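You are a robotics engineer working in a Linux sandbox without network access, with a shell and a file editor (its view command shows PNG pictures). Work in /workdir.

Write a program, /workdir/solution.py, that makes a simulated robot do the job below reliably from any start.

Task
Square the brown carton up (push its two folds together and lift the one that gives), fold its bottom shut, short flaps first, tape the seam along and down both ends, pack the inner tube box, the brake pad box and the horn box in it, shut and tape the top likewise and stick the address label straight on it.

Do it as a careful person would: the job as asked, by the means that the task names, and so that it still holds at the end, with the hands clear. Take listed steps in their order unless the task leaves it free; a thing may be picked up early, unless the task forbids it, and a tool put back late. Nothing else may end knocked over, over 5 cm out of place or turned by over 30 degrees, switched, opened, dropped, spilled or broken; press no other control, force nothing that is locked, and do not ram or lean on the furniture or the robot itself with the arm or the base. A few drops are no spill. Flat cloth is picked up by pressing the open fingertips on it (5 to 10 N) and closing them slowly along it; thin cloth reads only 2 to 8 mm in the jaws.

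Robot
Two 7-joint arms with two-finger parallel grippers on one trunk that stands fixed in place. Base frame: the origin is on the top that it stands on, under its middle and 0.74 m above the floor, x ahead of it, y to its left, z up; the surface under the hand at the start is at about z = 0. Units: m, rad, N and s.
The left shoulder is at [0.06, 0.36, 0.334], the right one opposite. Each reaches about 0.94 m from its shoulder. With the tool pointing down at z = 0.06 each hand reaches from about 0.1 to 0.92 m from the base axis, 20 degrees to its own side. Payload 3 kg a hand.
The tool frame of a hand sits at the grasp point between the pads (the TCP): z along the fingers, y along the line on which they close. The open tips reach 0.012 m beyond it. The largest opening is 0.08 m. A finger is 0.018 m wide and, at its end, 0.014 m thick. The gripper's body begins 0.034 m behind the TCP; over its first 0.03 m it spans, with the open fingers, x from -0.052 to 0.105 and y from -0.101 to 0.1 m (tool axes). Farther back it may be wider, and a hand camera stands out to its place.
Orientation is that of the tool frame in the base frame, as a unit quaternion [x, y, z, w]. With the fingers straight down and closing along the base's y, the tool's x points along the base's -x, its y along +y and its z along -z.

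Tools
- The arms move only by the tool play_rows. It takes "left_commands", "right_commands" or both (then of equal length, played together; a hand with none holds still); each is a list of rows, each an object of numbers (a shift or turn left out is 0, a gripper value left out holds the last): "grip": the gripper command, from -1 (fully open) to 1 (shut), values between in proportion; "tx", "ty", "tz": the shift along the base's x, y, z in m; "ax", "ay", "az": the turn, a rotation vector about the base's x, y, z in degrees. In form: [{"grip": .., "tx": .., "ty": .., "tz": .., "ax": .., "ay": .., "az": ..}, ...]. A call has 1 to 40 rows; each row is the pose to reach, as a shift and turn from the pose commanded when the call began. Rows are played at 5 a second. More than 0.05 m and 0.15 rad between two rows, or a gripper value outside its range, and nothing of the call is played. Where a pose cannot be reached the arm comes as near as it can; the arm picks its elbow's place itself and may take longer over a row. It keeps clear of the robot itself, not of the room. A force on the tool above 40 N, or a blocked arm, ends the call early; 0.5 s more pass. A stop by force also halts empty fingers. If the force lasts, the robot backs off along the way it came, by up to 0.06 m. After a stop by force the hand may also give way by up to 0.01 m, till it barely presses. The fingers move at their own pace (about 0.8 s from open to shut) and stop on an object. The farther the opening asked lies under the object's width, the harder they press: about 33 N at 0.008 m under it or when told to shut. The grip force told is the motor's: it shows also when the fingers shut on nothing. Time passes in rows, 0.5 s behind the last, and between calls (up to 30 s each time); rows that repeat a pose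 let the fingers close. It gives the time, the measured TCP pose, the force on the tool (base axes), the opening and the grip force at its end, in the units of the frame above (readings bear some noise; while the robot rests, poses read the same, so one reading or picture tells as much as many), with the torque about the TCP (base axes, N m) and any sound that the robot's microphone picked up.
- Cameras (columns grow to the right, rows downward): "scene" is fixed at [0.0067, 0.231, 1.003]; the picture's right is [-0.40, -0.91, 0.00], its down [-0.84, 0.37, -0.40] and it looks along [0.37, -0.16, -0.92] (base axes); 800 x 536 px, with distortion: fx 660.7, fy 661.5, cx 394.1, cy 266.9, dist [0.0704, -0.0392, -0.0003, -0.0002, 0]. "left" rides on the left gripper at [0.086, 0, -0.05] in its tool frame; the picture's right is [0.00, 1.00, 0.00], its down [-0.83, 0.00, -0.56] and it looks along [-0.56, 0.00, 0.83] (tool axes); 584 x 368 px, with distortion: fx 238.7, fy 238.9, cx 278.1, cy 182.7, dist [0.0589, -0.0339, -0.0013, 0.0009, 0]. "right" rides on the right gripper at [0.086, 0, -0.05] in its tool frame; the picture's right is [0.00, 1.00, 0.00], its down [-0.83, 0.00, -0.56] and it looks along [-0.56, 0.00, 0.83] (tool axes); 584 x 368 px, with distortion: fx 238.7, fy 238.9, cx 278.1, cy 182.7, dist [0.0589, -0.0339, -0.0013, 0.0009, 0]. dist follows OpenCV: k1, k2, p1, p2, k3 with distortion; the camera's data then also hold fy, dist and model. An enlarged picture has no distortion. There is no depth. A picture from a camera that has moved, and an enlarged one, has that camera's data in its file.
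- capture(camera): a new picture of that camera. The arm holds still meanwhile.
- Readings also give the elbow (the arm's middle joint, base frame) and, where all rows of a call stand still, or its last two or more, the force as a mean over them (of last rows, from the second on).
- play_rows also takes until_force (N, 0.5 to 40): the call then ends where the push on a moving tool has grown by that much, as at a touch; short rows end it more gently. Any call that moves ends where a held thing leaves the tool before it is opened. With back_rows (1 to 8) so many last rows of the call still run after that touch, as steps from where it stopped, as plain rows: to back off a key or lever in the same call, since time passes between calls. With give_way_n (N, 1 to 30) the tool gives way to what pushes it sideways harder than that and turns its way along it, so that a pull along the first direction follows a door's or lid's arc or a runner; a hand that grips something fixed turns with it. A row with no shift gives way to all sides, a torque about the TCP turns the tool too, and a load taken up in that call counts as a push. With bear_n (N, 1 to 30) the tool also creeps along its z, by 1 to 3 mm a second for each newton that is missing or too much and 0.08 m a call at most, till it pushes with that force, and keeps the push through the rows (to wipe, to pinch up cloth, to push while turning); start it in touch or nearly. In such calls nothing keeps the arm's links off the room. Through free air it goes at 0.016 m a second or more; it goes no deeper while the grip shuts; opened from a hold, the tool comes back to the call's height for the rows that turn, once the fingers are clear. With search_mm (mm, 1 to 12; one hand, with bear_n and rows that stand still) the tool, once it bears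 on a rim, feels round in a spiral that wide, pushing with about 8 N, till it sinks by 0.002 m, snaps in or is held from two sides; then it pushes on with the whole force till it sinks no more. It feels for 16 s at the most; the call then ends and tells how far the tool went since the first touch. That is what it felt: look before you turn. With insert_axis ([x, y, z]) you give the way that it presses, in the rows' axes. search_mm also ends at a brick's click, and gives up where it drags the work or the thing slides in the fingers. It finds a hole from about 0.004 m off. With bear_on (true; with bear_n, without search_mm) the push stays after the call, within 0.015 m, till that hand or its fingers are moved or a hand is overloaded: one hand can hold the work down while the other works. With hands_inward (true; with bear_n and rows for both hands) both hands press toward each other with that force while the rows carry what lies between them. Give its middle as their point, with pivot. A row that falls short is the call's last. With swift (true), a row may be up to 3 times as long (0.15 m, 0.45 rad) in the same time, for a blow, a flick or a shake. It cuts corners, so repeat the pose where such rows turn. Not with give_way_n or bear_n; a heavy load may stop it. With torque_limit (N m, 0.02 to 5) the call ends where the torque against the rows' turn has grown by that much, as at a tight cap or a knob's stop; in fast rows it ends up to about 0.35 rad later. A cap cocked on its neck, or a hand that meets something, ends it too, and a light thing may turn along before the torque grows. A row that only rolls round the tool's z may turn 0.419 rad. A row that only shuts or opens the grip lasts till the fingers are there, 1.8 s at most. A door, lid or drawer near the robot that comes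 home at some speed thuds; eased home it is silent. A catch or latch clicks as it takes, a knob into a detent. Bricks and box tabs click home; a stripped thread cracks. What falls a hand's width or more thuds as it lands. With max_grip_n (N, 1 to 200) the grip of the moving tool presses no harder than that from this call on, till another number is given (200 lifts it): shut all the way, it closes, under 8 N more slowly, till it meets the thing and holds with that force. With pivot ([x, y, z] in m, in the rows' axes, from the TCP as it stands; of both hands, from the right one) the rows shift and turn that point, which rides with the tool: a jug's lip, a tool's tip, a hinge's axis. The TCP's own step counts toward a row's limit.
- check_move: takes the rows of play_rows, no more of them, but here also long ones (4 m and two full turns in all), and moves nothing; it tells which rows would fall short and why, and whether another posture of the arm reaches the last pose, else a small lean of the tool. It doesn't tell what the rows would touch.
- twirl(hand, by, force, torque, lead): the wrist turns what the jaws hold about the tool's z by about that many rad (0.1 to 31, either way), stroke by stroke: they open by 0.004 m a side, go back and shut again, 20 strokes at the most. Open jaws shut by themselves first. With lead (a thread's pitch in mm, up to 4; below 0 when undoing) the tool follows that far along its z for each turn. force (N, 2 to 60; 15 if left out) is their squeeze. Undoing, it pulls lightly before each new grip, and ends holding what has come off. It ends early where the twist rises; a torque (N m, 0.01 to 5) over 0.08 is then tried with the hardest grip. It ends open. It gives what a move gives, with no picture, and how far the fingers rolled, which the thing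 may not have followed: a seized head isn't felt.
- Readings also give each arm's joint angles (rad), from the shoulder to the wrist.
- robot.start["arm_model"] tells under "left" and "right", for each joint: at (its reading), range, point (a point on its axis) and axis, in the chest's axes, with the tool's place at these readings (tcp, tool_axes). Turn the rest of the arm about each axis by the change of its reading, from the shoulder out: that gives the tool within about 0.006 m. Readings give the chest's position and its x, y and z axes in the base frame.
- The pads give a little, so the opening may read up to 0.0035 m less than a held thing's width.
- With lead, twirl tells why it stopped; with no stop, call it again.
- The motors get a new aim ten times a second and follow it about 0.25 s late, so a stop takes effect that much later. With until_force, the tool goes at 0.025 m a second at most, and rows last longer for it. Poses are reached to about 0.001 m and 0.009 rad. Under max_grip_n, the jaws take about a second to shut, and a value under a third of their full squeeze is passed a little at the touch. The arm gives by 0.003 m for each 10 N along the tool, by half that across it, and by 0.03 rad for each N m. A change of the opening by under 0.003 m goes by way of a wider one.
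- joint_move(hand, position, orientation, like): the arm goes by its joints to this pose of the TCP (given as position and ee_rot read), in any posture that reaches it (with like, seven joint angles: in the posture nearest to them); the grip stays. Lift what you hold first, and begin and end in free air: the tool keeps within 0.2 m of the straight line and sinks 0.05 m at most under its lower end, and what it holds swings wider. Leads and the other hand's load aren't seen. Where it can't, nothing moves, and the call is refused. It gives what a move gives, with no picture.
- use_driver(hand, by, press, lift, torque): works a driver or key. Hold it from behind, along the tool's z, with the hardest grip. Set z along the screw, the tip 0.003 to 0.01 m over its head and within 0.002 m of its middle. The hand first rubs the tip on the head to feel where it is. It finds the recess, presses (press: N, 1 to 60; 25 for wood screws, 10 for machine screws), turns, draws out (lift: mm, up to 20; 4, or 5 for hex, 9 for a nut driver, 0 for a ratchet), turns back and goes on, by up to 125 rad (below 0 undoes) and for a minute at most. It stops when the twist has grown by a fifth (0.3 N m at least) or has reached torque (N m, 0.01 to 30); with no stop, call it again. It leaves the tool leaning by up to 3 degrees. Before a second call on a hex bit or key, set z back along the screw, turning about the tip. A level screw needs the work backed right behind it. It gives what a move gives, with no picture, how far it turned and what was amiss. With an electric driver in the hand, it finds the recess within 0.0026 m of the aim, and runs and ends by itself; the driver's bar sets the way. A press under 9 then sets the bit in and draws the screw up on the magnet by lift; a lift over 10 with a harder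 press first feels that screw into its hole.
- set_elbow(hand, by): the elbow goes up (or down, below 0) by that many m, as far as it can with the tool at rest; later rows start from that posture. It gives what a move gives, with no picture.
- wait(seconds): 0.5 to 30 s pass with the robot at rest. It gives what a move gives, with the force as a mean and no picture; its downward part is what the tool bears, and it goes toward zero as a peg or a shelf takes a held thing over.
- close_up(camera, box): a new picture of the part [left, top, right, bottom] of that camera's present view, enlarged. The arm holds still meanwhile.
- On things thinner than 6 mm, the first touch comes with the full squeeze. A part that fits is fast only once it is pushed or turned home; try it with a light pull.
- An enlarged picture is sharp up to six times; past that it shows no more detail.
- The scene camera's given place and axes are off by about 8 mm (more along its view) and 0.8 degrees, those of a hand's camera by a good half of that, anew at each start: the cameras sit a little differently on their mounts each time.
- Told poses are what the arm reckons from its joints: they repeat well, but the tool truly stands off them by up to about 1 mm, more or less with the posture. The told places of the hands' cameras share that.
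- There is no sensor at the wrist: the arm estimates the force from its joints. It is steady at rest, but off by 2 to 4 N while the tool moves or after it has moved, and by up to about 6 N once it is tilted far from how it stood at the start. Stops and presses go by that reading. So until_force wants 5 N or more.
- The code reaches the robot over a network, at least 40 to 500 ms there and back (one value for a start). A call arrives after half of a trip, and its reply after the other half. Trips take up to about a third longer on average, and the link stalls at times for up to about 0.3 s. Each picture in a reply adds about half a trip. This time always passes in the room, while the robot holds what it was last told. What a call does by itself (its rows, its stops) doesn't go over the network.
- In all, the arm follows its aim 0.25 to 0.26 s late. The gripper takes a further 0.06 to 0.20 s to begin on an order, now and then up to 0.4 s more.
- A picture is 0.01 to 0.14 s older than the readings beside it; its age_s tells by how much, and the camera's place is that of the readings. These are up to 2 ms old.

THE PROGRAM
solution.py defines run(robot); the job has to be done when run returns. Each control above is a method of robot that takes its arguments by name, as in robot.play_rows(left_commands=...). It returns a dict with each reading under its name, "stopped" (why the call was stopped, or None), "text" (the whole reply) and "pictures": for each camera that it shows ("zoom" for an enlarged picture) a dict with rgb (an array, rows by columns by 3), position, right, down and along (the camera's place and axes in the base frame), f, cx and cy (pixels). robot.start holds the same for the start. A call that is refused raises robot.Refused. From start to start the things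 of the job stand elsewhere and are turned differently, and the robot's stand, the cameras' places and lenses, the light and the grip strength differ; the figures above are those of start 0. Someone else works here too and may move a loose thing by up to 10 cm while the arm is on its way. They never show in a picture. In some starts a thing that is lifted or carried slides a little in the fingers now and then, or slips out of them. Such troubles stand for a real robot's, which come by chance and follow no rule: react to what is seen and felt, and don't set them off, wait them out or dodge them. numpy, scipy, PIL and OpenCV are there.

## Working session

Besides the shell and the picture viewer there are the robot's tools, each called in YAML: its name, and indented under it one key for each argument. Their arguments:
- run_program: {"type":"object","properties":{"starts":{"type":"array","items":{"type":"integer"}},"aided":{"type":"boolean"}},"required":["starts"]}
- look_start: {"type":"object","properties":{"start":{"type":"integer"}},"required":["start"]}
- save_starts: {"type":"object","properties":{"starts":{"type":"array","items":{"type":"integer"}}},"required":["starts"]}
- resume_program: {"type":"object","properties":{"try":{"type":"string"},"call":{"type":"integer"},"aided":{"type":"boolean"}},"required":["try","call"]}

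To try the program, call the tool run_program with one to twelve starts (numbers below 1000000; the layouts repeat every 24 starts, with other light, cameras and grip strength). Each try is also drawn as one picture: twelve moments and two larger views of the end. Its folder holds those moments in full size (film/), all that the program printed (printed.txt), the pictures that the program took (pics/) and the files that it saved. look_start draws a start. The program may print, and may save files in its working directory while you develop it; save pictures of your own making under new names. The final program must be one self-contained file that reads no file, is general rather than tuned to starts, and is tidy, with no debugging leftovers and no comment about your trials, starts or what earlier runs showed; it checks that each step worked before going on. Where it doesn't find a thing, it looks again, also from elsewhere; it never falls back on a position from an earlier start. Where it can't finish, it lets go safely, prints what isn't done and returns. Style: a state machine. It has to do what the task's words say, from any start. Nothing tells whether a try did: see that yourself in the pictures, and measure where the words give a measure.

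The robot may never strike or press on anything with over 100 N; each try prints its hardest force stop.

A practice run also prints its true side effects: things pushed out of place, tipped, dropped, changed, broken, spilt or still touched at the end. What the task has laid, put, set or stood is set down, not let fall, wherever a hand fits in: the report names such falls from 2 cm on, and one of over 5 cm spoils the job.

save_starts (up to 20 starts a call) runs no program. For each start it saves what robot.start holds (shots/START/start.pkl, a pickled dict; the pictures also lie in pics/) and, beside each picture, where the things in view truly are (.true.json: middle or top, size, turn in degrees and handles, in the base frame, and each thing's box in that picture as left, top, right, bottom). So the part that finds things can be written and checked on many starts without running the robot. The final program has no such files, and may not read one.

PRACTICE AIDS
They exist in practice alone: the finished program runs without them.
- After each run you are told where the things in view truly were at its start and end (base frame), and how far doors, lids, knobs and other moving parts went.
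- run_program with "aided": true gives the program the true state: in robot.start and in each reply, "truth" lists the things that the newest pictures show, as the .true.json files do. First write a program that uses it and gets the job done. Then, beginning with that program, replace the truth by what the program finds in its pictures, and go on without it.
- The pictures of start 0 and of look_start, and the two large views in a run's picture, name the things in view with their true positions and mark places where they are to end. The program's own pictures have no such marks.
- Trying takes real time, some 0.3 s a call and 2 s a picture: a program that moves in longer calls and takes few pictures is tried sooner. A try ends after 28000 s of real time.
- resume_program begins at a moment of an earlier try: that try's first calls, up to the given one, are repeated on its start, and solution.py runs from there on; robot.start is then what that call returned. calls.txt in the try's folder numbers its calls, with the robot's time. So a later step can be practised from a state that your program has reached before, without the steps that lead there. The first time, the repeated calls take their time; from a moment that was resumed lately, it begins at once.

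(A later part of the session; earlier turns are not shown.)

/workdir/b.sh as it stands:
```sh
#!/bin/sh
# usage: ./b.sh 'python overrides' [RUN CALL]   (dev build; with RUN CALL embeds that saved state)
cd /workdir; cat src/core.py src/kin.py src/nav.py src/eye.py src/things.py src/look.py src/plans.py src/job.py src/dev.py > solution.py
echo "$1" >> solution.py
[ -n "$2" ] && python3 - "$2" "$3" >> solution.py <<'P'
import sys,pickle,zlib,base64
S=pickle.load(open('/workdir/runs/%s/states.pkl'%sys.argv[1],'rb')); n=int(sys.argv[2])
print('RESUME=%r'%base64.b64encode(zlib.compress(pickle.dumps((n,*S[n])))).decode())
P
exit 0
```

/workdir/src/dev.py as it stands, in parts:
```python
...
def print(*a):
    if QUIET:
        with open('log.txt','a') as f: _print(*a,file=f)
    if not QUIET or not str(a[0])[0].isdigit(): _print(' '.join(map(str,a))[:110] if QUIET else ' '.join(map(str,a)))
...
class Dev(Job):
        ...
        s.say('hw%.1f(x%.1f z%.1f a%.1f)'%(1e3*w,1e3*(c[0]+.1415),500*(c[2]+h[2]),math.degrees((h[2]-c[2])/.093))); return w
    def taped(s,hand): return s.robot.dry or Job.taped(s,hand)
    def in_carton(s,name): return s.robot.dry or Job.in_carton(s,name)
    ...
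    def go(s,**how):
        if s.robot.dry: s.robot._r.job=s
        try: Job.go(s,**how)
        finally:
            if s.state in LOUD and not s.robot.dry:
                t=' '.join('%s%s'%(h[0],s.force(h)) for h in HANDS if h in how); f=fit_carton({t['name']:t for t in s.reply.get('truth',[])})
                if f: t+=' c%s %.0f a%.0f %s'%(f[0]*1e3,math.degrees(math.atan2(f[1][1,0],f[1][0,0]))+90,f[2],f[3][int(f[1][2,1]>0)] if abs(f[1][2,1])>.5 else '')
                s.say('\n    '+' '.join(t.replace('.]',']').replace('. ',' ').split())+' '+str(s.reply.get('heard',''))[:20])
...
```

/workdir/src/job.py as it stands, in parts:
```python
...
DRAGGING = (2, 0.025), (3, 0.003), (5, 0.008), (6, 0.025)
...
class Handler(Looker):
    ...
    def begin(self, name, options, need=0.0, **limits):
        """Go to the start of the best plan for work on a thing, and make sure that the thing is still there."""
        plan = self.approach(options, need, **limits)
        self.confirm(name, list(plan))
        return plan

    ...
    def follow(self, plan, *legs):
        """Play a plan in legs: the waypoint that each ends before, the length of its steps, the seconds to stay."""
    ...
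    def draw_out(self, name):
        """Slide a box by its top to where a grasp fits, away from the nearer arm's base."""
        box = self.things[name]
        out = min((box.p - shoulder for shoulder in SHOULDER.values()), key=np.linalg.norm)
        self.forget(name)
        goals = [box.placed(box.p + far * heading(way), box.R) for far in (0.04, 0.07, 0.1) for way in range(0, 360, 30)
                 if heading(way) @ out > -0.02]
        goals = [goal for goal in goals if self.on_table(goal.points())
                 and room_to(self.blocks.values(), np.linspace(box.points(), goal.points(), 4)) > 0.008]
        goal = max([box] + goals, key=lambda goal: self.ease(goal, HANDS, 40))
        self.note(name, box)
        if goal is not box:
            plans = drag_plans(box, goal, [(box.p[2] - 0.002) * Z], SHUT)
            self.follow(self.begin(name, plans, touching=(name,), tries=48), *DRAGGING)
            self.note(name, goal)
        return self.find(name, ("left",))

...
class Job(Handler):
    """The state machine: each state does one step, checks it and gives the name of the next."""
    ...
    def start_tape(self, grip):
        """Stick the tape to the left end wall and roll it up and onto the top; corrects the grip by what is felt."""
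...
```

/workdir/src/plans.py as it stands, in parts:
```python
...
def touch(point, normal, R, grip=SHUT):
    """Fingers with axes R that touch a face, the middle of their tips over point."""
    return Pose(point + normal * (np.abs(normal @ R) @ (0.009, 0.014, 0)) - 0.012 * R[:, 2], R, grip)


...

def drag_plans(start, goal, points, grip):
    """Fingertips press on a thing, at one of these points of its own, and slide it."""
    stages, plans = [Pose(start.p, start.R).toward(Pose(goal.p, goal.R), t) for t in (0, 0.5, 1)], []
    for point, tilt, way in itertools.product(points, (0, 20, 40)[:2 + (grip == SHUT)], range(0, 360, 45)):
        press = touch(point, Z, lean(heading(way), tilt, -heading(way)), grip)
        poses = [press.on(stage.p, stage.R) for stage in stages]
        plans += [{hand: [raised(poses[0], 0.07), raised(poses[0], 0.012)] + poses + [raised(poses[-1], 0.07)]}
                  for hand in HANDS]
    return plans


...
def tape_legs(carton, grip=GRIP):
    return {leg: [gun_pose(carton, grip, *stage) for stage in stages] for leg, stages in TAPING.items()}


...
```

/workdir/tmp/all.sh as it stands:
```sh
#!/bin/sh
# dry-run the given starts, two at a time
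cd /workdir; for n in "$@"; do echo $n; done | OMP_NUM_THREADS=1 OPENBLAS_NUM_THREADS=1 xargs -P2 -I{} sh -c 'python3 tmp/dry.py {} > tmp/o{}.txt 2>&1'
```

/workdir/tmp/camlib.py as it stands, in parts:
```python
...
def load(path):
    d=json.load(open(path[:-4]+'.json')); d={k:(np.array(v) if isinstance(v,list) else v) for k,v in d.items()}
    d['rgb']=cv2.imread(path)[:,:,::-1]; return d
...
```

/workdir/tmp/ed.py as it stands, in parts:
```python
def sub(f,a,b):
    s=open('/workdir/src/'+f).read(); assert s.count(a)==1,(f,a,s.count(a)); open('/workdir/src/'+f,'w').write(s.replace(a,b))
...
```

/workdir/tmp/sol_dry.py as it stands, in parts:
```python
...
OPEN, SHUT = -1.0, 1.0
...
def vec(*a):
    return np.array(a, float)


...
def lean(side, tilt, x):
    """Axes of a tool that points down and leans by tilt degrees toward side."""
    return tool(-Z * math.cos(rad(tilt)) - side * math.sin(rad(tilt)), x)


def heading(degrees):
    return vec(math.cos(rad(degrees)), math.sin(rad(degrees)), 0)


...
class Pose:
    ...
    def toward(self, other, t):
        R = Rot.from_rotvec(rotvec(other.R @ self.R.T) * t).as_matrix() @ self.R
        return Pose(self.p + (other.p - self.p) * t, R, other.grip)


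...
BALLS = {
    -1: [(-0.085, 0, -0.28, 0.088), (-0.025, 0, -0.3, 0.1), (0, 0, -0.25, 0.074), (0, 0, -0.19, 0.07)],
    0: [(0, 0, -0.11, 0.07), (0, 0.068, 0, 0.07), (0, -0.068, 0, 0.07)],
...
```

```bash
cd /workdir/tmp; cat ed.py; cat > p60.py <<'E'
from ed import *
sub('dev.py',"    def taped(s,hand):","""    def start_tape(s,grip):
        if not s.robot.dry: return Job.start_tape(s,grip)
        legs=tape_legs(s.carton,grip); s.go(right=sum([legs[k] for k in ('come','stick','climb','round','press','start')],[]),step=.008)
    def taped(s,hand):""")
sub('kin.py',"(0, 0, -0.19, 0.07)]","(0, 0, -0.19, 0.086)]")
sub('plans.py','''def drag_plans(start, goal, points, grip):
    """Fingertips press on a thing, at one of these points of its own, and slide it."""
    stages, plans = [Pose(start.p, start.R).toward(Pose(goal.p, goal.R), t) for t in (0, 0.5, 1)], []
    for point, tilt, way in itertools.product(points, (0, 20, 40)[:2 + (grip == SHUT)], range(0, 360, 45)):
        press = touch(point, Z, lean(heading(way), tilt, -heading(way)), grip)
''','''def drag_plans(start, goal, points, grip, leans=(0, 20)):
    """Fingertips press on a thing, at one of these points of its own, and slide it; a lean below 0 lowers the camera."""
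    stages, plans = [Pose(start.p, start.R).toward(Pose(goal.p, goal.R), t) for t in (0, 0.5, 1)], []
    for point, tilt, way in itertools.product(points, leans, range(0, 360, 45)):
        press = touch(point, Z, lean(heading(way), tilt, -heading(way)), grip)
''')
sub('job.py','''            plans = drag_plans(box, goal, [(box.p[2] - 0.002) * Z], SHUT)
            self.follow(self.begin(name, plans, touching=(name,), tries=48), *DRAGGING)
''','''            spots = [vec(along * box.size[0], 0, box.p[2] - 0.002) for along in (0, 0.28, -0.28)]
            plans = drag_plans(box, goal, spots, SHUT, (0, 20, -20, 40, -30))
            self.follow(self.begin(name, plans, touching=(name,), tries=len(plans), enough=0.015), *DRAGGING)
''')
E
python3 p60.py; cd ..; ./b.sh ''; cp solution.py tmp/sol_dry.py; time SOL=/workdir/tmp/sol_dry.py tmp/all.sh 21 5; cut -c1-400 tmp/o21.txt | head -30; python3 tmp/sm.py 8 21 5
```

```text
def sub(f,a,b):
    s=open('/workdir/src/'+f).read(); assert s.count(a)==1,(f,a,s.count(a)); open('/workdir/src/'+f,'w').write(s.replace(a,b))
def cut(f,a,b,new=''):
    s=open('/workdir/src/'+f).read(); assert s.count(a)==1,(f,a,s.count(a)); i=s.index(a); j=s.index(b,i+len(a)); open('/workdir/src/'+f,'w').write(s[:i]+new+s[j:])
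0 survey:
14 make_room: [#3 15] l-horn put[44. 43.]
27 make_room: [#227 8 |r pole 8@5/8] [#11 15] r-brak put[ 59. -42.]
56 make_room: [#0 25]
66 square: [#3 15]
87 invert: [#7 20]
104 spread_long: [#11 21]
124 fold_short: [#2 25]
134 fold_long: [#0 25] [#0 9 |l pole 16@2/19]
155 tape: [#0 9 |r other arm 9@0/7 at gun roll 5] r-gun [#0 25] [#1 25] put[ 31. -43.]
190 check_tape:
198 lay_down: [#7 20]
217 stand_up: [#0 25]
231 spread_long: [#5 8 apart 36 arms 29 |l pole 8@9/14 |r self 29@0/14]
250 spread_short: [#2 25]
267 pack: [#0 15] l-inne [#0 25] put[28.  5.]
296 pack: [#3 15] r-brak [#0 25] put[28. -0.]
323 pack: [#0 15] l-horn [#0 25] put[26. -5.]
344 fold_short: [#8 19]
357 fold_long: [#0 25] [#0 25]
380 tape: [#0 15 |r joints 20@3/7 at gun roll 5] r-gun [#0 15] [#1 25] put[ 29. -43.]
417 check_tape:
425 label: [#0 15] [#2 15]
446 press_label: [#0 25]
463 put_back:
465 finish:
== 21 moves ['l-horn', 'r-brak'] | end: 465 finish:
== 5 moves ['l-inne', 'r-brak', 'l-gun', 'r-gun', 'r-brak'] | end: 557 finish:
    414 fold_long 4 |l pole 4@2/19
real	2m30.860s
user	4m7.721s
sys	0m0.994s
```

```bash
cd /workdir; (SOL=/workdir/tmp/sol_dry.py tmp/all.sh 0 1 2 3 4 6 7 8 9 10 11 12 13 14 15 16 17 18 19 20 22 23 > /dev/null 2>&1 &) ; ./b.sh 'QUIET=True'
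```

```text
(no output)
```

run_program:
  starts: [5,0,12,4,21,1,2,6]
  aided: true

```text
start 5: the program ran to its end; ended at 1975 s after 987 calls; force stops 0; side effects: none; picture: runs/060_start5/film.png
truly, at the start (base frame, m): brown carton middle [0.291, 0.122, 0.002], turned -79.0 degrees; inner tube box middle [0.24, 0.324, 0.025], turned 150.0 degrees; brown carton inside top [0.247, 0.114, 0.084], turned -79.0 degrees; brake pad box middle [0.348, 0.327, 0.015], turned -76.0 degrees; horn box middle [0.428, 0.47, 0.023], turned 77.0 degrees; address label middle [0.441, 0.33, 0.075], turned -98.0 degrees; carton leaflet middle [0.575, -0.06, 0.133], turned -91.0 degrees; brown carton back top flap middle [0.411, -0.017, 0.011], turned to 0.0 degrees (shut 90.0, open 0.0); brown carton front top flap middle [0.38, 0.14, 0.002], turned to 0.0 degrees (shut 90.0, open 0.0); brown carton left top flap middle [0.37, 0.174, 0.008], turned to 0.0 degrees (shut 90.0, open 0.0); brown carton back wall middle [0.322, -0.035, 0.011], turned to 178.0 degrees (shut 90.0, open 0.0); label feeder middle [0.466, 0.326, 0.038], turned -98.0 degrees; brown carton left wall middle [0.284, 0.157, 0.008], turned to 2.0 degrees (shut 90.0, open 0.0); brown carton back bottom flap middle [0.232, -0.052, 0.011], turned to 0.0 degrees (shut 90.0, open 0.0); brown carton front bottom flap middle [0.201, 0.104, 0.002], turned to 0.0 degrees (shut 90.0, open 0.0); brown carton left bottom flap middle [0.198, 0.14, 0.008], turned to 0.0 degrees (shut 90.0, open 0.0)
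truly, at the end (base frame, m): brown carton middle [0.371, 0.041, 0.052], turned -90.0 degrees; address label middle [0.331, 0.043, 0.105], turned -179.0 degrees; brown carton right top flap middle [0.288, -0.038, 0.099], turned to 89.9 degrees (shut 90.0, open 0.0); brown carton front top flap middle [0.331, 0.041, 0.103], turned to 90.2 degrees (shut 90.0, open 0.0); brown carton back top flap middle [0.248, 0.035, 0.103], turned to 90.2 degrees (shut 90.0, open 0.0); brown carton left top flap middle [0.291, 0.114, 0.099], turned to 89.9 degrees (shut 90.0, open 0.0); brown carton right wall middle [0.29, -0.079, 0.052], turned to 87.7 degrees (shut 90.0, open 0.0); brown carton back wall middle [0.208, 0.034, 0.052], turned to 92.3 degrees (shut 90.0, open 0.0); carton leaflet middle [0.575, -0.06, 0.133], turned -91.0 degrees; brown carton left wall middle [0.289, 0.155, 0.052], turned to 87.7 degrees (shut 90.0, open 0.0); label feeder middle [0.466, 0.326, 0.038], turned -98.0 degrees
truly, parts that move: brown carton back top flap turns from 90 (shut) to 0 (open) degrees: 0 at the start, -104.9 to 90.3 on the way, 90.2 at the end; brown carton front top flap turns from 90 (shut) to 0 (open) degrees: 0 at the start, -101.9 to 90.3 on the way, 90.2 at the end; brown carton left top flap turns from 90 (shut) to 0 (open) degrees: 0 at the start, -115 to 114.4 on the way, 89.9 at the end; brown carton back wall turns from 90 (shut) to 0 (open) degrees: 178 at the start, 45.8 to 178 on the way, 92.3 at the end; brown carton left wall turns from 90 (shut) to 0 (open) degrees: 2 at the start, 2 to 134.2 on the way, 87.7 at the end; brown carton back bottom flap turns from 90 (shut) to 0 (open) degrees: 0 at the start, -103.1 to 90.3 on the way, 90 at the end; brown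 carton front bottom flap turns from 90 (shut) to 0 (open) degrees: 0 at the start, -102.6 to 90.3 on the way, 90 at the end; brown carton left bottom flap turns from 90 (shut) to 0 (open) degrees: 0 at the start, 0 to 123.4 on the way, 89.7 at the end
put_back: the gun is not back in its place
 (290,38,0 a88 m0.87) err(0.4,0.1,0.7,0.0 a-0) fl[91 85 92 89]/[90 90 90 90]
put_back: the gun is not back in its place
 (290,38,0 a88 m0.87) err(0.8,0.2,0.7,-0.0 a-0) fl[91 85 93 89]/[90 90 90 90]
put_back: the gun is not back in its place
 (290,38,0 a88 m0.85) err(0.8,0.0,0.7,-0.0 a-0) fl[91 85 93 86]/[90 90 90 90]
put_back: the gun is not back in its place
Not done: the step put_back and those after it.
 (290,38,0 a88 m0.90) err(0.7,0.1,0.7,-0.0 a-0) fl[91 85 93 84]/[90 90 90 90]
END put_back 983 1974.3

start 0: the program ran to its end; ended at 1475 s after 727 calls; force stops 0; side effects: none; picture: runs/060_start0/film.png
truly, at the start (base frame, m): brown carton middle [0.3, 0.043, 0.002], turned -80.0 degrees; inner tube box middle [0.253, 0.3, 0.025], turned 164.0 degrees; brown carton inside top [0.256, 0.035, 0.084], turned -80.0 degrees; brake pad box middle [0.31, 0.409, 0.015], turned 62.0 degrees; horn box middle [0.419, 0.382, 0.023], turned -165.0 degrees; address label middle [0.425, 0.265, 0.075], turned -91.0 degrees; carton leaflet middle [0.626, -0.042, 0.133], turned -92.0 degrees; brown carton back top flap middle [0.418, -0.098, 0.011], turned to 0.0 degrees (shut 90.0, open 0.0); brown carton front top flap middle [0.39, 0.059, 0.002], turned to 0.0 degrees (shut 90.0, open 0.0); brown carton left top flap middle [0.38, 0.093, 0.008], turned to 0.0 degrees (shut 90.0, open 0.0); label feeder middle [0.451, 0.265, 0.038], turned -91.0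 degrees; brown carton back wall middle [0.329, -0.114, 0.011], turned to 178.0 degrees (shut 90.0, open 0.0); brown carton left wall middle [0.294, 0.078, 0.008], turned to 2.0 degrees (shut 90.0, open 0.0)
truly, at the end (base frame, m): brown carton middle [0.359, 0.006, 0.052], turned -90.0 degrees; address label middle [0.319, 0.01, 0.105], turned 0.0 degrees
truly, parts that move: brown carton back top flap turns from 90 (shut) to 0 (open) degrees: 0 at the start, -105.1 to 90.3 on the way, 90.2 at the end; brown carton front top flap turns from 90 (shut) to 0 (open) degrees: 0 at the start, -103.6 to 90.3 on the way, 90.2 at the end; brown carton left top flap turns from 90 (shut) to 0 (open) degrees: 0 at the start, -119.4 to 116.1 on the way, 89.9 at the end; brown carton back wall turns from 90 (shut) to 0 (open) degrees: 178 at the start, 46 to 178 on the way, 92.3 at the end; brown carton left wall turns from 90 (shut) to 0 (open) degrees: 2 at the start, 2 to 134 on the way, 87.7 at the end; brown carton right top flap turns from 90 (shut) to 0 (open) degrees: -0 at the start, -115.3 to 113.6 on the way, 89.9 at the end; brown carton back bottom flap turns from 90 (shut) to 0 (open) degrees: 0 at the start, -103.6 to 90.3 on the way, 90 at the end; brown carton front bottom flap turns from 90 (shut) to 0 (open) degrees: 0 at the start, -103.4 to 90.3 on the way, 90 at the end
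END finish 720 1475.1

start 12: the program ran to its end; ended at 1667 s after 755 calls; force stops 0; side effects: none; picture: runs/060_start12/film.png
truly, at the start (base frame, m): brown carton middle [0.371, 0.019, 0.002], turned -94.0 degrees; inner tube box middle [0.284, 0.276, 0.025], turned 4.0 degrees; brown carton inside top [0.327, 0.022, 0.084], turned -94.0 degrees; brake pad box middle [0.227, 0.378, 0.015], turned -121.0 degrees; horn box middle [0.392, 0.42, 0.023], turned -157.0 degrees; address label middle [0.499, 0.243, 0.075], turned -87.0 degrees; carton leaflet middle [0.634, -0.075, 0.133], turned -89.0 degrees; brown carton front top flap middle [0.462, 0.014, 0.002], turned to 0.0 degrees (shut 90.0, open 0.0); brown carton left top flap middle [0.461, 0.049, 0.008], turned to 0.0 degrees (shut 90.0, open 0.0); brown carton back top flap middle [0.452, -0.146, 0.011], turned to 0.0 degrees (shut 90.0, open 0.0); brown carton left wall middle [0.373, 0.054, 0.008], turned to 2.0 degrees (shut 90.0, open 0.0); brown carton back wall middle [0.361, -0.14, 0.011], turned to 178.0 degrees (shut 90.0, open 0.0); label feeder middle [0.525, 0.244, 0.038], turned -87.0 degrees; brown carton left bottom flap middle [0.286, 0.06, 0.008], turned to 0.0 degrees (shut 90.0, open 0.0); brown carton front bottom flap middle [0.28, 0.025, 0.002], turned to 0.0 degrees (shut 90.0, open 0.0); brown carton back bottom flap middle [0.27, -0.134, 0.011], turned to 0.0 degrees (shut 90.0, open 0.0)
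truly, at the end (base frame, m): brown carton middle [0.361, -0.004, 0.052], turned -90.0 degrees; address label middle [0.32, -0.011, 0.105], turned 179.0 degrees; red tape gun middle [0.327, -0.401, 0.029], turned 27.0 degrees
truly, parts that move: brown carton front top flap turns from 90 (shut) to 0 (open) degrees: 0 at the start, -103.5 to 90.3 on the way, 90.2 at the end; brown carton left top flap turns from 90 (shut) to 0 (open) degrees: 0 at the start, -114 to 115.8 on the way, 89.9 at the end; brown carton back top flap turns from 90 (shut) to 0 (open) degrees: 0 at the start, -105.5 to 90.3 on the way, 90.2 at the end; brown carton left wall turns from 90 (shut) to 0 (open) degrees: 2 at the start, 2 to 134.6 on the way, 87.7 at the end; brown carton back wall turns from 90 (shut) to 0 (open) degrees: 178 at the start, 45.4 to 178 on the way, 92.3 at the end; brown carton left bottom flap turns from 90 (shut) to 0 (open) degrees: 0 at the start, 0 to 121.9 on the way, 89.7 at the end; brown carton front bottom flap turns from 90 (shut) to 0 (open) degrees: 0 at the start, -103.8 to 90.3 on the way, 90 at the end; brown carton back bottom flap turns from 90 (shut) to 0 (open) degrees: 0 at the start, -103.4 to 90.3 on the way, 90 at the end
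make_room: stopped in row 7 (left hand): the held thing left the tool; the commanded pose is now the measured 
 (368,-62,-5 a2 m0.82) err(1.9,-1.3,1.3,-1.1 a0) brake err(3.5,0.5,-2) m0.57
END finish 746 1667.1

start 4: the program ran to its end; ended at 1604 s after 762 calls; force stops 1, the hardest at 40 N; side effects: none; picture: runs/060_start4/film.png
truly, at the start (base frame, m): inner tube box middle [0.199, 0.152, 0.025], turned 132.0 degrees; brown carton inside top [0.258, -0.122, 0.084], turned -96.0 degrees; brake pad box middle [0.33, 0.363, 0.015], turned 130.0 degrees; horn box middle [0.336, 0.226, 0.023], turned 101.0 degrees; address label middle [0.454, 0.222, 0.075], turned -63.0 degrees; carton leaflet middle [0.637, -0.193, 0.133], turned -91.0 degrees; label feeder middle [0.477, 0.234, 0.038], turned -63.0 degrees; brown carton left top flap middle [0.393, -0.102, 0.008], turned to 0.0 degrees (shut 90.0, open 0.0); brown carton front top flap middle [0.393, -0.137, 0.002], turned to 0.0 degrees (shut 90.0, open 0.0); brown carton back top flap middle [0.375, -0.296, 0.011], turned to 0.0 degrees (shut 90.0, open 0.0); brown carton left wall middle [0.306, -0.092, 0.008], turned to 2.0 degrees (shut 90.0, open 0.0); brown carton right top flap middle [0.367, -0.331, 0.005], turned to -0.0 degrees (shut 90.0, open 0.0); brown carton back wall middle [0.284, -0.286, 0.011], turned to 178.0 degrees (shut 90.0, open 0.0); brown carton right wall middle [0.28, -0.321, 0.005], turned to 2.0 degrees (shut 90.0, open 0.0); brown carton left bottom flap middle [0.219, -0.082, 0.008], turned to 0.0 degrees (shut 90.0, open 0.0); brown carton front bottom flap middle [0.211, -0.117, 0.002], turned to 0.0 degrees (shut 90.0, open 0.0)
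truly, at the end (base frame, m): brown carton middle [0.362, 0.007, 0.052], turned -91.0 degrees; address label middle [0.323, -0.002, 0.105], turned 179.0 degrees; red tape gun middle [0.348, -0.482, 0.029], turned -17.0 degrees
truly, parts that move: brown carton left top flap turns from 90 (shut) to 0 (open) degrees: 0 at the start, -117.3 to 114.1 on the way, 89.9 at the end; brown carton front top flap turns from 90 (shut) to 0 (open) degrees: 0 at the start, -103 to 90.3 on the way, 90.2 at the end; brown carton back top flap turns from 90 (shut) to 0 (open) degrees: 0 at the start, -104.4 to 90.3 on the way, 90.1 at the end; brown carton left wall turns from 90 (shut) to 0 (open) degrees: 2 at the start, 2 to 134.1 on the way, 87.7 at the end; brown carton right top flap turns from 90 (shut) to 0 (open) degrees: -0 at the start, -116.1 to 116 on the way, 89.9 at the end; brown carton back wall turns from 90 (shut) to 0 (open) degrees: 178 at the start, 45.9 to 178 on the way, 92.3 at the end; brown carton right wall turns from 90 (shut) to 0 (open) degrees: 2 at the start, 2 to 134.1 on the way, 87.7 at the end; brown carton left bottom flap turns from 90 (shut) to 0 (open) degrees: 0 at the start, 0 to 122.4 on the way, 89.7 at the end
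pack: stopped in row 9 (left hand): the force on the tool passed its limit at 40 N (the readings are from afte
 (278,-1,-1 a88 m0.83) err(1.5,-1.7,0.7,-0.1 a0) fl[-71 -61 -70 -62]/[-68 -61 -69 -60]
END finish 761 1604.4

start 21: the program ran to its end; ended at 1600 s after 772 calls; force stops 0; side effects: none; picture: runs/060_start21/film.png
truly, at the start (base frame, m): brown carton middle [0.276, 0.071, 0.002], turned -79.0 degrees; inner tube box middle [0.312, 0.42, 0.025], turned -114.0 degrees; brown carton inside top [0.232, 0.062, 0.084], turned -79.0 degrees; brake pad box middle [0.035, 0.227, 0.015], turned 60.0 degrees; horn box middle [0.287, 0.26, 0.023], turned 36.0 degrees; address label middle [0.487, 0.271, 0.075], turned -123.0 degrees; carton leaflet middle [0.625, -0.071, 0.133], turned -89.0 degrees; label feeder middle [0.508, 0.257, 0.038], turned -123.0 degrees; red tape gun middle [0.335, -0.399, 0.029], turned 14.0 degrees
truly, at the end (base frame, m): brown carton middle [0.357, 0.013, 0.052], turned -89.0 degrees; address label middle [0.317, 0.006, 0.105], turned -179.0 degrees; red tape gun middle [0.335, -0.398, 0.029], turned 14.0 degrees
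truly, parts that move: brown carton right wall turns from 90 (shut) to 0 (open) degrees: 2 at the start, 2 to 88.6 on the way, 87.6 at the end; brown carton right top flap turns from 90 (shut) to 0 (open) degrees: -0 at the start, -114 to 112.9 on the way, 89.9 at the end; brown carton back top flap turns from 90 (shut) to 0 (open) degrees: 0 at the start, -105.6 to 90.3 on the way, 90.2 at the end; brown carton back wall turns from 90 (shut) to 0 (open) degrees: 178 at the start, 46.2 to 178 on the way, 92.4 at the end; brown carton right bottom flap turns from 90 (shut) to 0 (open) degrees: -0 at the start, -0 to 123.2 on the way, 89.7 at the end; brown carton back bottom flap turns from 90 (shut) to 0 (open) degrees: 0 at the start, -103 to 90.3 on the way, 90 at the end; brown carton front top flap turns from 90 (shut) to 0 (open) degrees: 0 at the start, -102.9 to 90.3 on the way, 90.2 at the end; brown carton front bottom flap turns from 90 (shut) to 0 (open) degrees: 0 at the start, -104.1 to 90.3 on the way, 90 at the end
END finish 764 1599.6

start 1: the program ran to its end; ended at 2019 s after 834 calls; force stops 0; side effects: none; picture: runs/060_start1/film.png
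truly, at the start (base frame, m): brown carton middle [0.321, 0.049, 0.002], turned -82.0 degrees; inner tube box middle [0.195, 0.264, 0.025], turned 113.0 degrees; brown carton inside top [0.277, 0.042, 0.084], turned -82.0 degrees; brake pad box middle [0.259, 0.423, 0.015], turned -81.0 degrees; horn box middle [0.365, 0.388, 0.023], turned -123.0 degrees; address label middle [0.511, 0.208, 0.075], turned -72.0 degrees; carton leaflet middle [0.601, -0.149, 0.133], turned -87.0 degrees; red tape gun middle [0.312, -0.344, 0.029], turned -20.0 degrees; brown carton right top flap middle [0.436, -0.132, 0.005], turned to -0.0 degrees (shut 90.0, open 0.0); brown carton back top flap middle [0.434, -0.096, 0.011], turned to 0.0 degrees (shut 90.0, open 0.0); brown carton right wall middle [0.349, -0.144, 0.005], turned to 2.0 degrees (shut 90.0, open 0.0); label feeder middle [0.535, 0.216, 0.038], turned -72.0 degrees; brown carton back wall middle [0.344, -0.109, 0.011], turned to 178.0 degrees (shut 90.0, open 0.0); brown carton right bottom flap middle [0.262, -0.157, 0.005], turned to -0.0 degrees (shut 90.0, open 0.0)
truly, at the end (base frame, m): brown carton middle [0.345, 0.006, 0.052], turned -90.0 degrees; address label middle [0.303, 0.001, 0.105], turned -180.0 degrees; red tape gun middle [0.336, -0.368, 0.029], turned -20.0 degrees
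truly, parts that move: brown carton right top flap turns from 90 (shut) to 0 (open) degrees: -0 at the start, -121.7 to 116.6 on the way, 89.9 at the end; brown carton back top flap turns from 90 (shut) to 0 (open) degrees: 0 at the start, -104.8 to 90.3 on the way, 90.2 at the end; brown carton right wall turns from 90 (shut) to 0 (open) degrees: 2 at the start, 2 to 134.1 on the way, 87.6 at the end; brown carton back wall turns from 90 (shut) to 0 (open) degrees: 178 at the start, 45.9 to 178 on the way, 92.4 at the end; brown carton right bottom flap turns from 90 (shut) to 0 (open) degrees: -0 at the start, -0 to 123.1 on the way, 89.7 at the end; brown carton back bottom flap turns from 90 (shut) to 0 (open) degrees: 0 at the start, -103.4 to 90.3 on the way, 90 at the end; brown carton front top flap turns from 90 (shut) to 0 (open) degrees: 0 at the start, -103.2 to 90.3 on the way, 90.2 at the end; brown carton left top flap turns from 90 (shut) to 0 (open) degrees: 0 at the start, -113.8 to 115.1 on the way, 89.9 at the end
pack: stopped in row 6 (left hand): the held thing left the tool; the commanded pose is now the measured one
 (276,-7,-1 a88 m0.93) err(0.7,0.9,0.7,-0.0 a-0) fl[-71 -61 -66 -59]/[-72 -61 -67 -60] horn  err(1.7,0.1,0) m0
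END finish 828 2018.6

start 2: the program ran to its end; ended at 1912 s after 912 calls; force stops 1, the hardest at 40 N; side effects: none; picture: runs/060_start2/film.png
truly, at the start (base frame, m): brown carton middle [0.301, 0.02, 0.002], turned -88.0 degrees; inner tube box middle [0.181, 0.215, 0.025], turned -145.0 degrees; brown carton inside top [0.257, 0.019, 0.084], turned -88.0 degrees; brake pad box middle [0.281, 0.458, 0.015], turned -141.0 degrees; horn box middle [0.319, 0.302, 0.023], turned -7.0 degrees; address label middle [0.489, 0.215, 0.075], turned -77.0 degrees; carton leaflet middle [0.636, -0.092, 0.133], turned -91.0 degrees; label feeder middle [0.514, 0.22, 0.038], turned -77.0 degrees; brown carton front top flap middle [0.392, 0.023, 0.002], turned to 0.0 degrees (shut 90.0, open 0.0); brown carton left top flap middle [0.388, 0.058, 0.008], turned to 0.0 degrees (shut 90.0, open 0.0); brown carton back top flap middle [0.397, -0.137, 0.011], turned to 0.0 degrees (shut 90.0, open 0.0)
truly, at the end (base frame, m): brown carton middle [0.357, 0.004, 0.052], turned -89.0 degrees; address label middle [0.316, -0.002, 0.105], turned -179.0 degrees
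truly, parts that move: brown carton front top flap turns from 90 (shut) to 0 (open) degrees: 0 at the start, -103.1 to 90.3 on the way, 90.2 at the end; brown carton left top flap turns from 90 (shut) to 0 (open) degrees: 0 at the start, -113.9 to 114 on the way, 89.9 at the end; brown carton back top flap turns from 90 (shut) to 0 (open) degrees: 0 at the start, -104.7 to 90.3 on the way, 90.2 at the end; brown carton right wall turns from 90 (shut) to 0 (open) degrees: 2 at the start, 2 to 134.2 on the way, 87.6 at the end; brown carton back wall turns from 90 (shut) to 0 (open) degrees: 178 at the start, 45.8 to 178 on the way, 92.4 at the end; brown carton right bottom flap turns from 90 (shut) to 0 (open) degrees: -0 at the start, -0 to 121.7 on the way, 89.7 at the end; brown carton back bottom flap turns from 90 (shut) to 0 (open) degrees: 0 at the start, -102.5 to 90.3 on the way, 90 at the end; brown carton left wall turns from 90 (shut) to 0 (open) degrees: 2 at the start, 2 to 134.2 on the way, 87.6 at the end
make_room: the inner tube box has slipped out
 (303,-60,1 a2 m0.94) err(-0.0,-0.1,0.4,-0.2 a-0) inner err(0.1,-1.5,-0) m0.76
tape: the gun has slipped out
 (277,-8,-1 a88 m0.85) err(0.7,0.4,0.7,-0.1 a0) fl[88 91 89 49]/[89 48 89 48] gun err(-2.6,0.5,-0) m0.89
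fold_long: stopped (right hand): the force on the tool passed its limit at 40 N (the readings are from after t
 (276,-3,0 a88 m0.87) err(0.9,0.4,0.7,-0.2 a0) fl[88 91 90 49]/[89 47 89 48]
tape: the tape was not cut
 (276,0,1 a87 m0.91) err(1.1,0.5,0.7,-0.1 a-0) fl[90 88 89 84]/[90 90 90 90] put[ 33. -35.]
END finish 912 1912.0

start 6: the program ran to its end; ended at 1030 s after 497 calls; force stops 0; side effects: none; picture: runs/060_start6/film.png
truly, at the start (base frame, m): brown carton middle [0.251, 0.003, 0.002], turned -105.0 degrees; inner tube box middle [0.26, 0.239, 0.025], turned 161.0 degrees; brown carton inside top [0.208, 0.015, 0.084], turned -105.0 degrees; brake pad box middle [0.363, 0.412, 0.015], turned -118.0 degrees; horn box middle [0.228, 0.341, 0.023], turned -3.0 degrees; address label middle [0.378, 0.245, 0.075], turned -90.0 degrees; carton leaflet middle [0.636, -0.12, 0.133], turned -90.0 degrees; label feeder middle [0.404, 0.245, 0.038], turned -90.0 degrees; brown carton left top flap middle [0.345, 0.014, 0.008], turned to 0.0 degrees (shut 90.0, open 0.0); brown carton front top flap middle [0.34, -0.02, 0.002], turned to 0.0 degrees (shut 90.0, open 0.0); brown carton left wall middle [0.261, 0.037, 0.008], turned to 2.0 degrees (shut 90.0, open 0.0)
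truly, at the end (base frame, m): brown carton middle [0.194, 0.012, 0.132], turned -93.0 degrees; inner tube box middle [0.57, 0.25, 0.025], turned 0.0 degrees; brown carton inside top [0.275, 0.008, 0.176], turned -93.0 degrees; brake pad box middle [0.363, 0.412, 0.015], turned -118.0 degrees; horn box middle [0.494, 0.4, 0.023], turned 0.0 degrees; address label middle [0.378, 0.245, 0.075], turned -90.0 degrees; red tape gun middle [0.369, -0.331, 0.029], turned 3.0 degrees; brown carton right wall middle [0.27, -0.109, 0.132], turned to 89.8 degrees (shut 90.0, open 0.0); brown carton right top flap middle [0.27, -0.109, 0.044], turned to -0.0 degrees (shut 90.0, open 0.0); brown carton right bottom flap middle [0.272, -0.069, 0.18], turned to 87.0 degrees (shut 90.0, open 0.0); brown carton back wall middle [0.357, 0.004, 0.132], turned to 90.2 degrees (shut 90.0, open 0.0); brown carton back top flap middle [0.356, 0.004, 0.04], turned to 1.3 degrees (shut 90.0, open 0.0); brown carton back bottom flap middle [0.327, 0.005, 0.209], turned to 48.0 degrees (shut 90.0, open 0.0); carton leaflet middle [0.636, -0.12, 0.133], turned -90.0 degrees; brown carton front bottom flap middle [0.224, 0.01, 0.209], turned to 48.1 degrees (shut 90.0, open 0.0); brown carton front top flap middle [0.194, 0.011, 0.04], turned to 0.3 degrees (shut 90.0, open 0.0)
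truly, parts that move: brown carton left top flap turns from 90 (shut) to 0 (open) degrees: 0 at the start, 0 to 0 on the way, 0 at the end; brown carton front top flap turns from 90 (shut) to 0 (open) degrees: 0 at the start, 0 to 2.2 on the way, 0.3 at the end; brown carton left wall turns from 90 (shut) to 0 (open) degrees: 2 at the start, 2 to 134.1 on the way, 89.8 at the end; brown carton right top flap turns from 90 (shut) to 0 (open) degrees: -0 at the start, -0 to -0 on the way, -0 at the end; brown carton back top flap turns from 90 (shut) to 0 (open) degrees: 0 at the start, 0 to 2.1 on the way, 1.3 at the end; brown carton right wall turns from 90 (shut) to 0 (open) degrees: 2 at the start, 2 to 134.1 on the way, 89.8 at the end; brown carton back wall turns from 90 (shut) to 0 (open) degrees: 178 at the start, 45.9 to 178 on the way, 90.2 at the end; brown carton back bottom flap turns from 90 (shut) to 0 (open) degrees: 0 at the start, -103.1 to 90.3 on the way, 48 at the end
tape: the gun has turned in the fingers
 (269,5,1 a88 m0.86) err(-0.0,0.1,0.8,-0.1 a0) fl[89 49 87 89]/[88 48 88 48] put[ 32. -35.]
tape: the gun has turned in the fingers
 (271,6,-1 a89 m0.86) err(-0.0,0.8,0.8,-0.1 a0) fl[89 50 87 89]/[88 48 88 48] put[ 32. -35.]
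tape: the gun has turned in the fingers
 (275,7,-2 a90 m0.90) err(0.8,0.6,0.8,-0.2 a0) fl[89 50 83 48]/[87 48 87 48] put[ 32. -35.]
tape: the gun has turned in the fingers
Not done: the step tape and those after it.
 (276,8,-3 a90 m0.85) err(0.3,0.3,0.8,-0.2 a0) fl[88 50 85 89]/[87 48 87 48] put[ 32. -35.]
END tape 490 1029.6
```

```bash
cd /workdir; grep -E "tape|put_back" runs/060_start6/log.txt | cut -c1-330; echo; grep -E "^[0-9]+ (tape|put_back)" runs/060_start5/log.txt | cut -c1-420; echo; grep -E "tape|fold_long" runs/060_start2/log.txt | cut -c1-330; echo; grep -B1 -A3 "^pack:" runs/060_start4/log.txt | cut -c1-330; grep -h "hw" runs/060_start{0,12,4,21,1}/log.txt | grep -o "w2[0-9.]* hw.*put" | cut -c1-200
```

```text
256 tape: gun err(-1.8,-0.7,-0) m0.88 [#0 15 |r joints 54@3/7 at gun roll 5] r-gun w22.1 hw20.8(x2.2 z0.3 a0.1) [#0 25] hw50.0(x-5.0 z-0.5 a28.3)
tape: the gun has turned in the fingers
321 tape: gun err(-2.2,-1.0,-0) m0.88 [#0 15 |r other arm 21@3/7 at gun roll 5] r-gun w22.1 hw20.7(x2.1 z0.1 a0.1) [#0 25] hw45.5(x-3.7 z-0.6 a25.6)
tape: the gun has turned in the fingers
388 tape: gun err(-2.3,-0.9,-0) m0.88 [#0 15 |r joints 20@3/7 at gun roll 5] r-gun w22.1 hw20.6(x2.0 z-0.1 a-0.1) [#0 25] hw50.0(x-6.6 z-0.5 a29.6)
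tape: the gun has turned in the fingers
453 tape: gun err(-1.7,-0.1,-0) m0.89 [#0 15 |r joints 20@3/7 at gun roll 5] r-gun w22.1 hw20.7(x1.0 z0.3 a0.0) [#0 25] hw48.9(x-4.8 z-0.3 a26.7)
tape: the gun has turned in the fingers
Not done: the step tape and those after it.

278 tape: gun err(-1.0,-1.1,1) m0.90 [#0 14 |r joints 14@3/7 at gun roll 5] r-gun w22.0 hw20.9(x0.9 z-0.0 a0.0) [#0 25] hw23.2(x0.2 z0.0 a6.2) [#0 25] hw23.3(x1.1 z0.5 a5.7) [#1 25] put[ 28. -46.]
657 tape: gun err(-1.0,-0.9,0) m0.89 [#0 15 |r joints 15@3/7 at gun roll 5] r-gun w22.0 hw20.9(x1.3 z-0.1 a0.0) [#0 13 |r leaflet 13@30/40] hw20.8(x1.2 z0.1 a1.7) [#1 25] put[ 28. -46.]
785 put_back: gun err(-0.8,-1.0,-0) m0.89 [#0 9 apart 244 arms 279 |l self 29@0/9 at feeder 3 |r self 25@2/9] (290,38,0 a88 m0.87) err(0.8,-0.1,0.7,0.0 a-0) fl[90 86 91 89]/[90 90 90 90] [#0 15 |r joints 15@3/7 at gun roll 5] r-gun w22.0 hw21.0(x0.4 z0.1 a0.2) put[ 28. -46.] gun err(-0.6,-0.5,0) m0.90
849 put_back: gun err(-0.7,-0.6,0) m0.90 [#0 15 |r joints 15@3/7 at gun roll 5] r-gun w22.0 hw21.0(x0.5 z0.1 a0.0) put[ 28. -46.] gun err(-0.8,-0.6,-0) m0.91
893 put_back: gun err(-0.9,-0.9,-0) m0.90 [#0 15 |r joints 18@3/7 at gun roll 5] r-gun w22.0 hw21.0(x1.0 z0.2 a-0.1) put[ 28. -46.] gun err(-1.1,-0.8,-0) m0.90
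938 put_back: gun err(-1.2,-0.6,-0) m0.90 [#0 15 |r joints 18@3/7 at gun roll 5] r-gun w22.0 hw21.2(x1.1 z0.4 a0.2) put[ 28. -46.] gun err(-0.7,-0.9,0) m0.89

223 fold_long: [#0 25] [#0 25] (271,4,2 a88 m0.87) err(-0.4,0.3,1.1,-0.3 a0) fl[90 90 88 91]/[90 90 90 90]
256 tape: gun err(-2.5,-0.3,0) m0.87 [#0 15 |r self 47@3/7 at gun roll 5] r-gun w22.0 hw20.8(x3.0 z0.1 a-0.2) [#0 25] hw23.3(x2.0 z0.1 a4.8) [#0 25] hw23.3(x2.1 z0.4 a4.7) [#1 25] put[ 33. -35.]
308 check_tape: (271,4,3 a88 m0.88) err(0.1,0.7,0.8,0.1 a0) fl[89 86 90 86]/[90 90 90 90]
556 fold_long: [#0 25] [#0 25] (277,-7,-1 a87 m0.92) err(0.2,0.3,0.7,-0.1 a-0) fl[90 90 88 92]/[90 90 90 90]
587 tape: gun err(-2.6,0.3,1) m0.88 [#0 15 |r joints 19@3/7 at gun roll 5] r-gun w22.0 hw20.8(x2.0 z0.2 a0.1)
tape: the gun has slipped out
629 fold_long: [#0 25] [#0 25]
fold_long: stopped (right hand): the force on the tool passed its limit at 40 N (the readings are from after the stop); the commanded pose is now the measured one
656 fold_long: [#0 25] [#0 25] (275,-3,1 a87 m0.92) err(-0.0,0.0,0.7,-0.2 a-0) fl[90 90 89 92]/[90 90 90 90]
684 tape: gun err(-2.8,0.3,-0) m0.88 [#0 15 |r joints 17@3/7 at gun roll 5] r-gun w22.0 hw20.7(x2.7 z-0.1 a-0.0) [#0 25] hw20.6(x1.9 z-0.5 a0.8) [#1 25]
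tape: the tape was not cut
740 fold_long: [#0 25] [#0 25] (275,1,1 a88 m0.82) err(0.4,0.3,0.7,-0.0 a0) fl[90 90 89 86]/[90 90 90 90]
767 tape: gun err(-2.7,0.0,-0) m0.88 [#0 15 |r joints 18@3/7 at gun roll 5] r-gun w22.0 hw20.6(x2.3 z-0.3 a-0.2) [#0 25] hw20.8(x1.6 z-0.4 a0.8) [#1 25] put[ 31. -34.]
816 check_tape: (276,0,1 a88 m0.86) err(0.8,0.4,0.7,-0.1 a0) fl[89 90 90 90]/[90 90 90 90]

425 pack: brake err(-1.0,1.1,-0) m0.87 [#0 15]
pack: stopped in row 9 (left hand): the force on the tool passed its limit at 40 N (the readings are from after the stop); the commanded pose is now the measured one
 (278,-1,-1 a88 m0.83) err(1.5,-1.7,0.7,-0.1 a0) fl[-71 -61 -70 -62]/[-68 -61 -69 -60]
457 pack: brake err(-0.6,1.7,-0) m0.87 brake err(-0.9,1.2,-0) m0.75 [#6 15] l-brak w45.6 put[32. 38.]
483 pack: brake err(0.9,-1.2,-0) m0.83 [#2 15] l-brak w45.4 [#0 25] put[28. -1.] (278,2,-2 a88 m0.82) err(1.5,-1.6,0.7,-0.0 a0) fl[-70 -60 -69 -62]/[-68 -61 -69 -60]
w21.8 hw20.9(x1.8 z0.5 a-0.1) put
w21.8 hw21.1(x2.0 z0.1 a-0.1) [#0 25] hw21.2(x1.5 z-0.6 a-0.0) [#1 25] put
w21.8 hw21.0(x1.9 z0.2 a0.1) [#0 20] hw20.9(x2.4 z-0.4 a0.8) [#1 25] put
w22.0 hw21.5(x2.5 z0.6 a0.1) put
w21.9 hw21.1(x1.4 z-0.4 a-0.1) [#0 25] hw21.2(x1.6 z-0.9 a-0.1) [#1 25] put
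w22.0 hw21.2(x2.0 z-0.4 a0.2) [#0 25] hw21.1(x2.4 z-0.7 a0.8) [#1 25] put
w21.8 hw21.9(x-0.1 z-0.1 a0.1) [#0 25] hw22.0(x-1.9 z0.8 a0.7) [#1 25] put
w21.8 hw21.9(x1.6 z-0.4 a0.0) [#0 25] hw21.5(x-0.9 z0.3 a0.9) [#1 25] put
w21.9 hw20.8(x2.2 z0.4 a-0.3) put
w21.9 hw20.9(x1.6 z0.2 a-0.2) [#0 25] hw20.5(x1.2 z0.1 a-0.1) [#1 25] put
w21.9 hw20.6(x1.2 z-0.3 a-0.2) [#0 23] hw20.2(x1.7 z0.3 a0.1) [#1 25] put
w22.0 hw20.8(x1.2 z0.4 a-0.0) put
w22.0 hw20.1(x1.2 z0.2 a0.0) put
w22.0 hw19.8(x2.0 z-0.2 a-0.1) [#0 25] hw20.6(x1.9 z-1.1 a1.6) [#1 25] put
w22.0 hw19.9(x0.5 z0.4 a-0.2) [#0 18] hw21.7(x1.9 z0.3 a3.0) [#1 25] put
```

View /workdir/runs/060_start21/film.png

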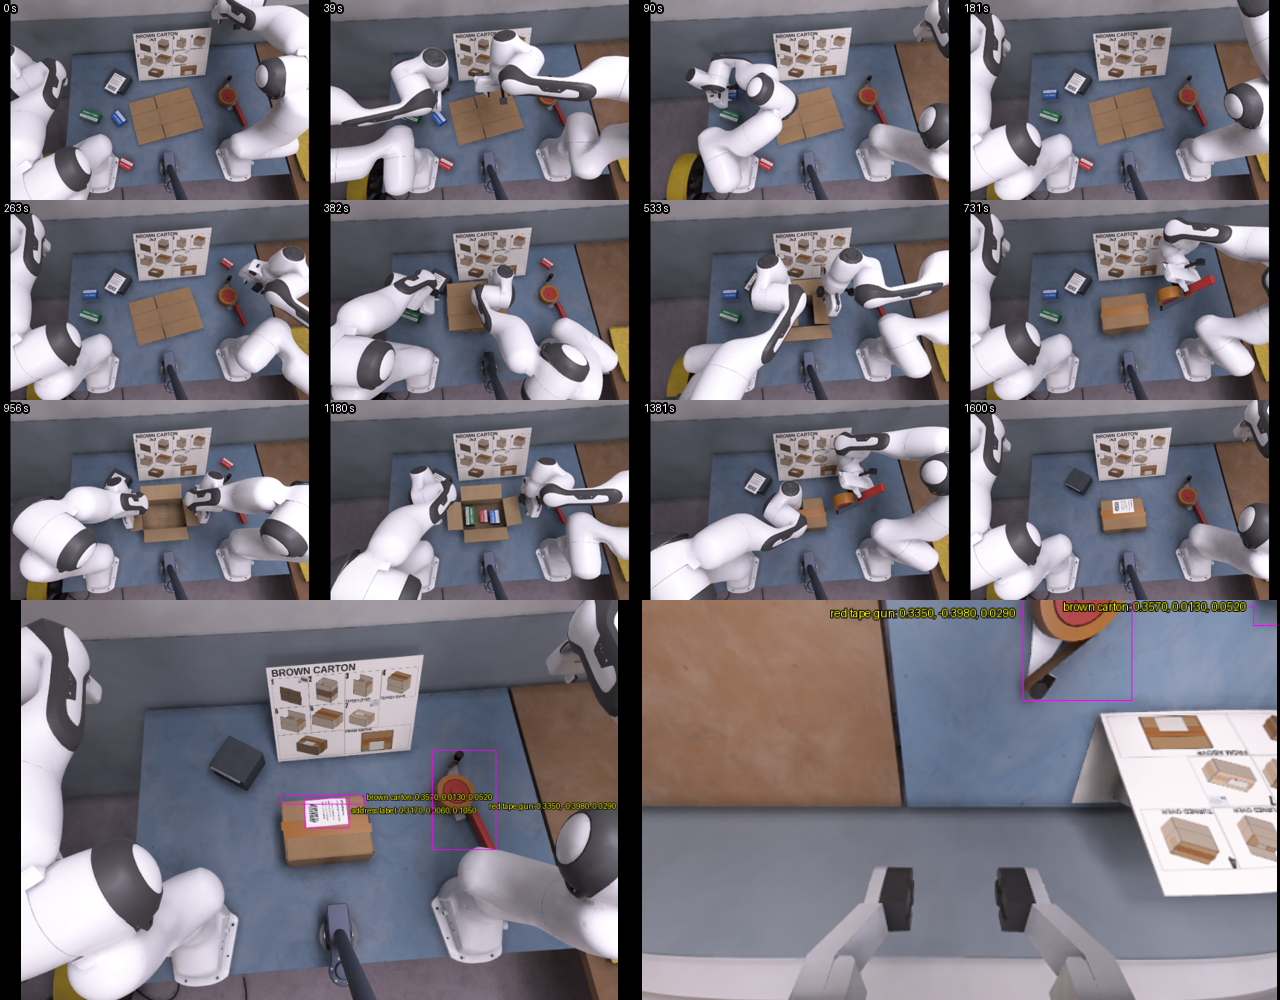

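```bash
cd /workdir; cat tmp/dr.py; cat tmp/tp.py; python3 - <<'E'
import pickle,numpy as np
np.set_printoptions(precision=2,suppress=True,linewidth=200)
for st in (6,5,0,12,4,21,1,2):
    L=pickle.load(open('runs/060_start%d/log.pkl'%st,'rb'))
    g=[e[2]['right_grip_force'] for e in L if 'right_width' in e[2] and .018<e[2]['right_width']<.025]
    print(st,np.median(g))
E
```

```text
# droop of the held gun per call
import pickle,sys,numpy as np
sys.path.insert(0,'/workdir'); import solution as S
np.set_printoptions(precision=0,suppress=True,linewidth=200)
for run in sys.argv[1:]:
    L=[e for e in pickle.load(open('/workdir/runs/%s/log.pkl'%run,'rb')) if e[0]!='refused']
    print(run); s=''; pc=0;pq=None
    for i,(n,k,r) in enumerate(L):
        T={t['name']:t for t in r.get('truth',[])}; dt=r['clock']-pc if 'clock' in r else 0; pc=r.get('clock',pc)
        if 'right_width' not in r: continue
        q0=np.array(r['right_joint angles']); dq=0 if pq is None else np.abs(q0-pq).max(); pq=q0
        if 'red tape gun' not in T or not .02<r['right_width']<.027:
            if s: print(s); s=''
            continue
        R=S.Rot.from_quat(r['right_ee_rot']).as_matrix(); G=R@S.GRIP.R.T; q=T['red tape gun']
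        d=(np.array(q['handles'][0])-q['centre'])@G; a=np.degrees(np.arcsin(d[2]/.093))
        if n=='joint_move' and dq>.01: s+=' %d:%.0f(up%s dq%.1f %.1fs)'%(i,a,str(np.round(G[2]*10).astype(int)).replace(' ',','),dq,dt)
# roller path during taping relative to the true carton: tp.py RUN...
import pickle,sys,numpy as np
sys.path.insert(0,'/workdir'); import solution as S
np.set_printoptions(precision=1,suppress=True,linewidth=200)
for run in sys.argv[1:]:
    L=[e for e in pickle.load(open('/workdir/runs/%s/log.pkl'%run,'rb')) if e[0]!='refused']
    print(run); last=None; f=None
    for i,(n,k,r) in enumerate(L):
        T={t['name']:t for t in r.get('truth',[])}
        f=S.fit_carton(T) or f
        if n!='play_rows' or 'right_commands' not in k or 'red tape gun' not in T or not f: continue
        R=S.Rot.from_quat(r['right_ee_rot']).as_matrix()
        if R[0,2]>-.9 or r['right_width']>.03 or r['right_width']<.01: continue
        q=T['red tape gun']; c=np.array(q['centre']); h=np.array(q['handles'][0]); G=R@S.GRIP.R.T
        z=G[:,2]; d=c-h; d-=z*(d@z); a0=np.arctan2(*((S.vec(-.1415,.0505,0)-S.vec(-.2345,.0335,0))[1::-1]))
        x=S.turn(z,-a0)@S.unit(d); y=np.cross(z,x); roller=c+.1415*x-.0505*y
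        u=f[1][:,0]; rel=roller-f[0]
        print(i,'roller',np.array([rel@u,rel@np.cross(S.Z,u),rel[2]-.053])*1e3,'twist %.1f'%np.degrees(np.arcsin(np.cross(G[:,0],x)@z)),'F',np.array(r['right_wrist_force']),'w%.1f g%.0f'%(r['right_width']*1e3,r['right_grip_force']),'a%.1f'%f[2],r.get('heard',''))
6 23.1
5 26.0
0 32.9
12 32.0
4 0.1
21 44.9
1 41.6
2 26.9
```

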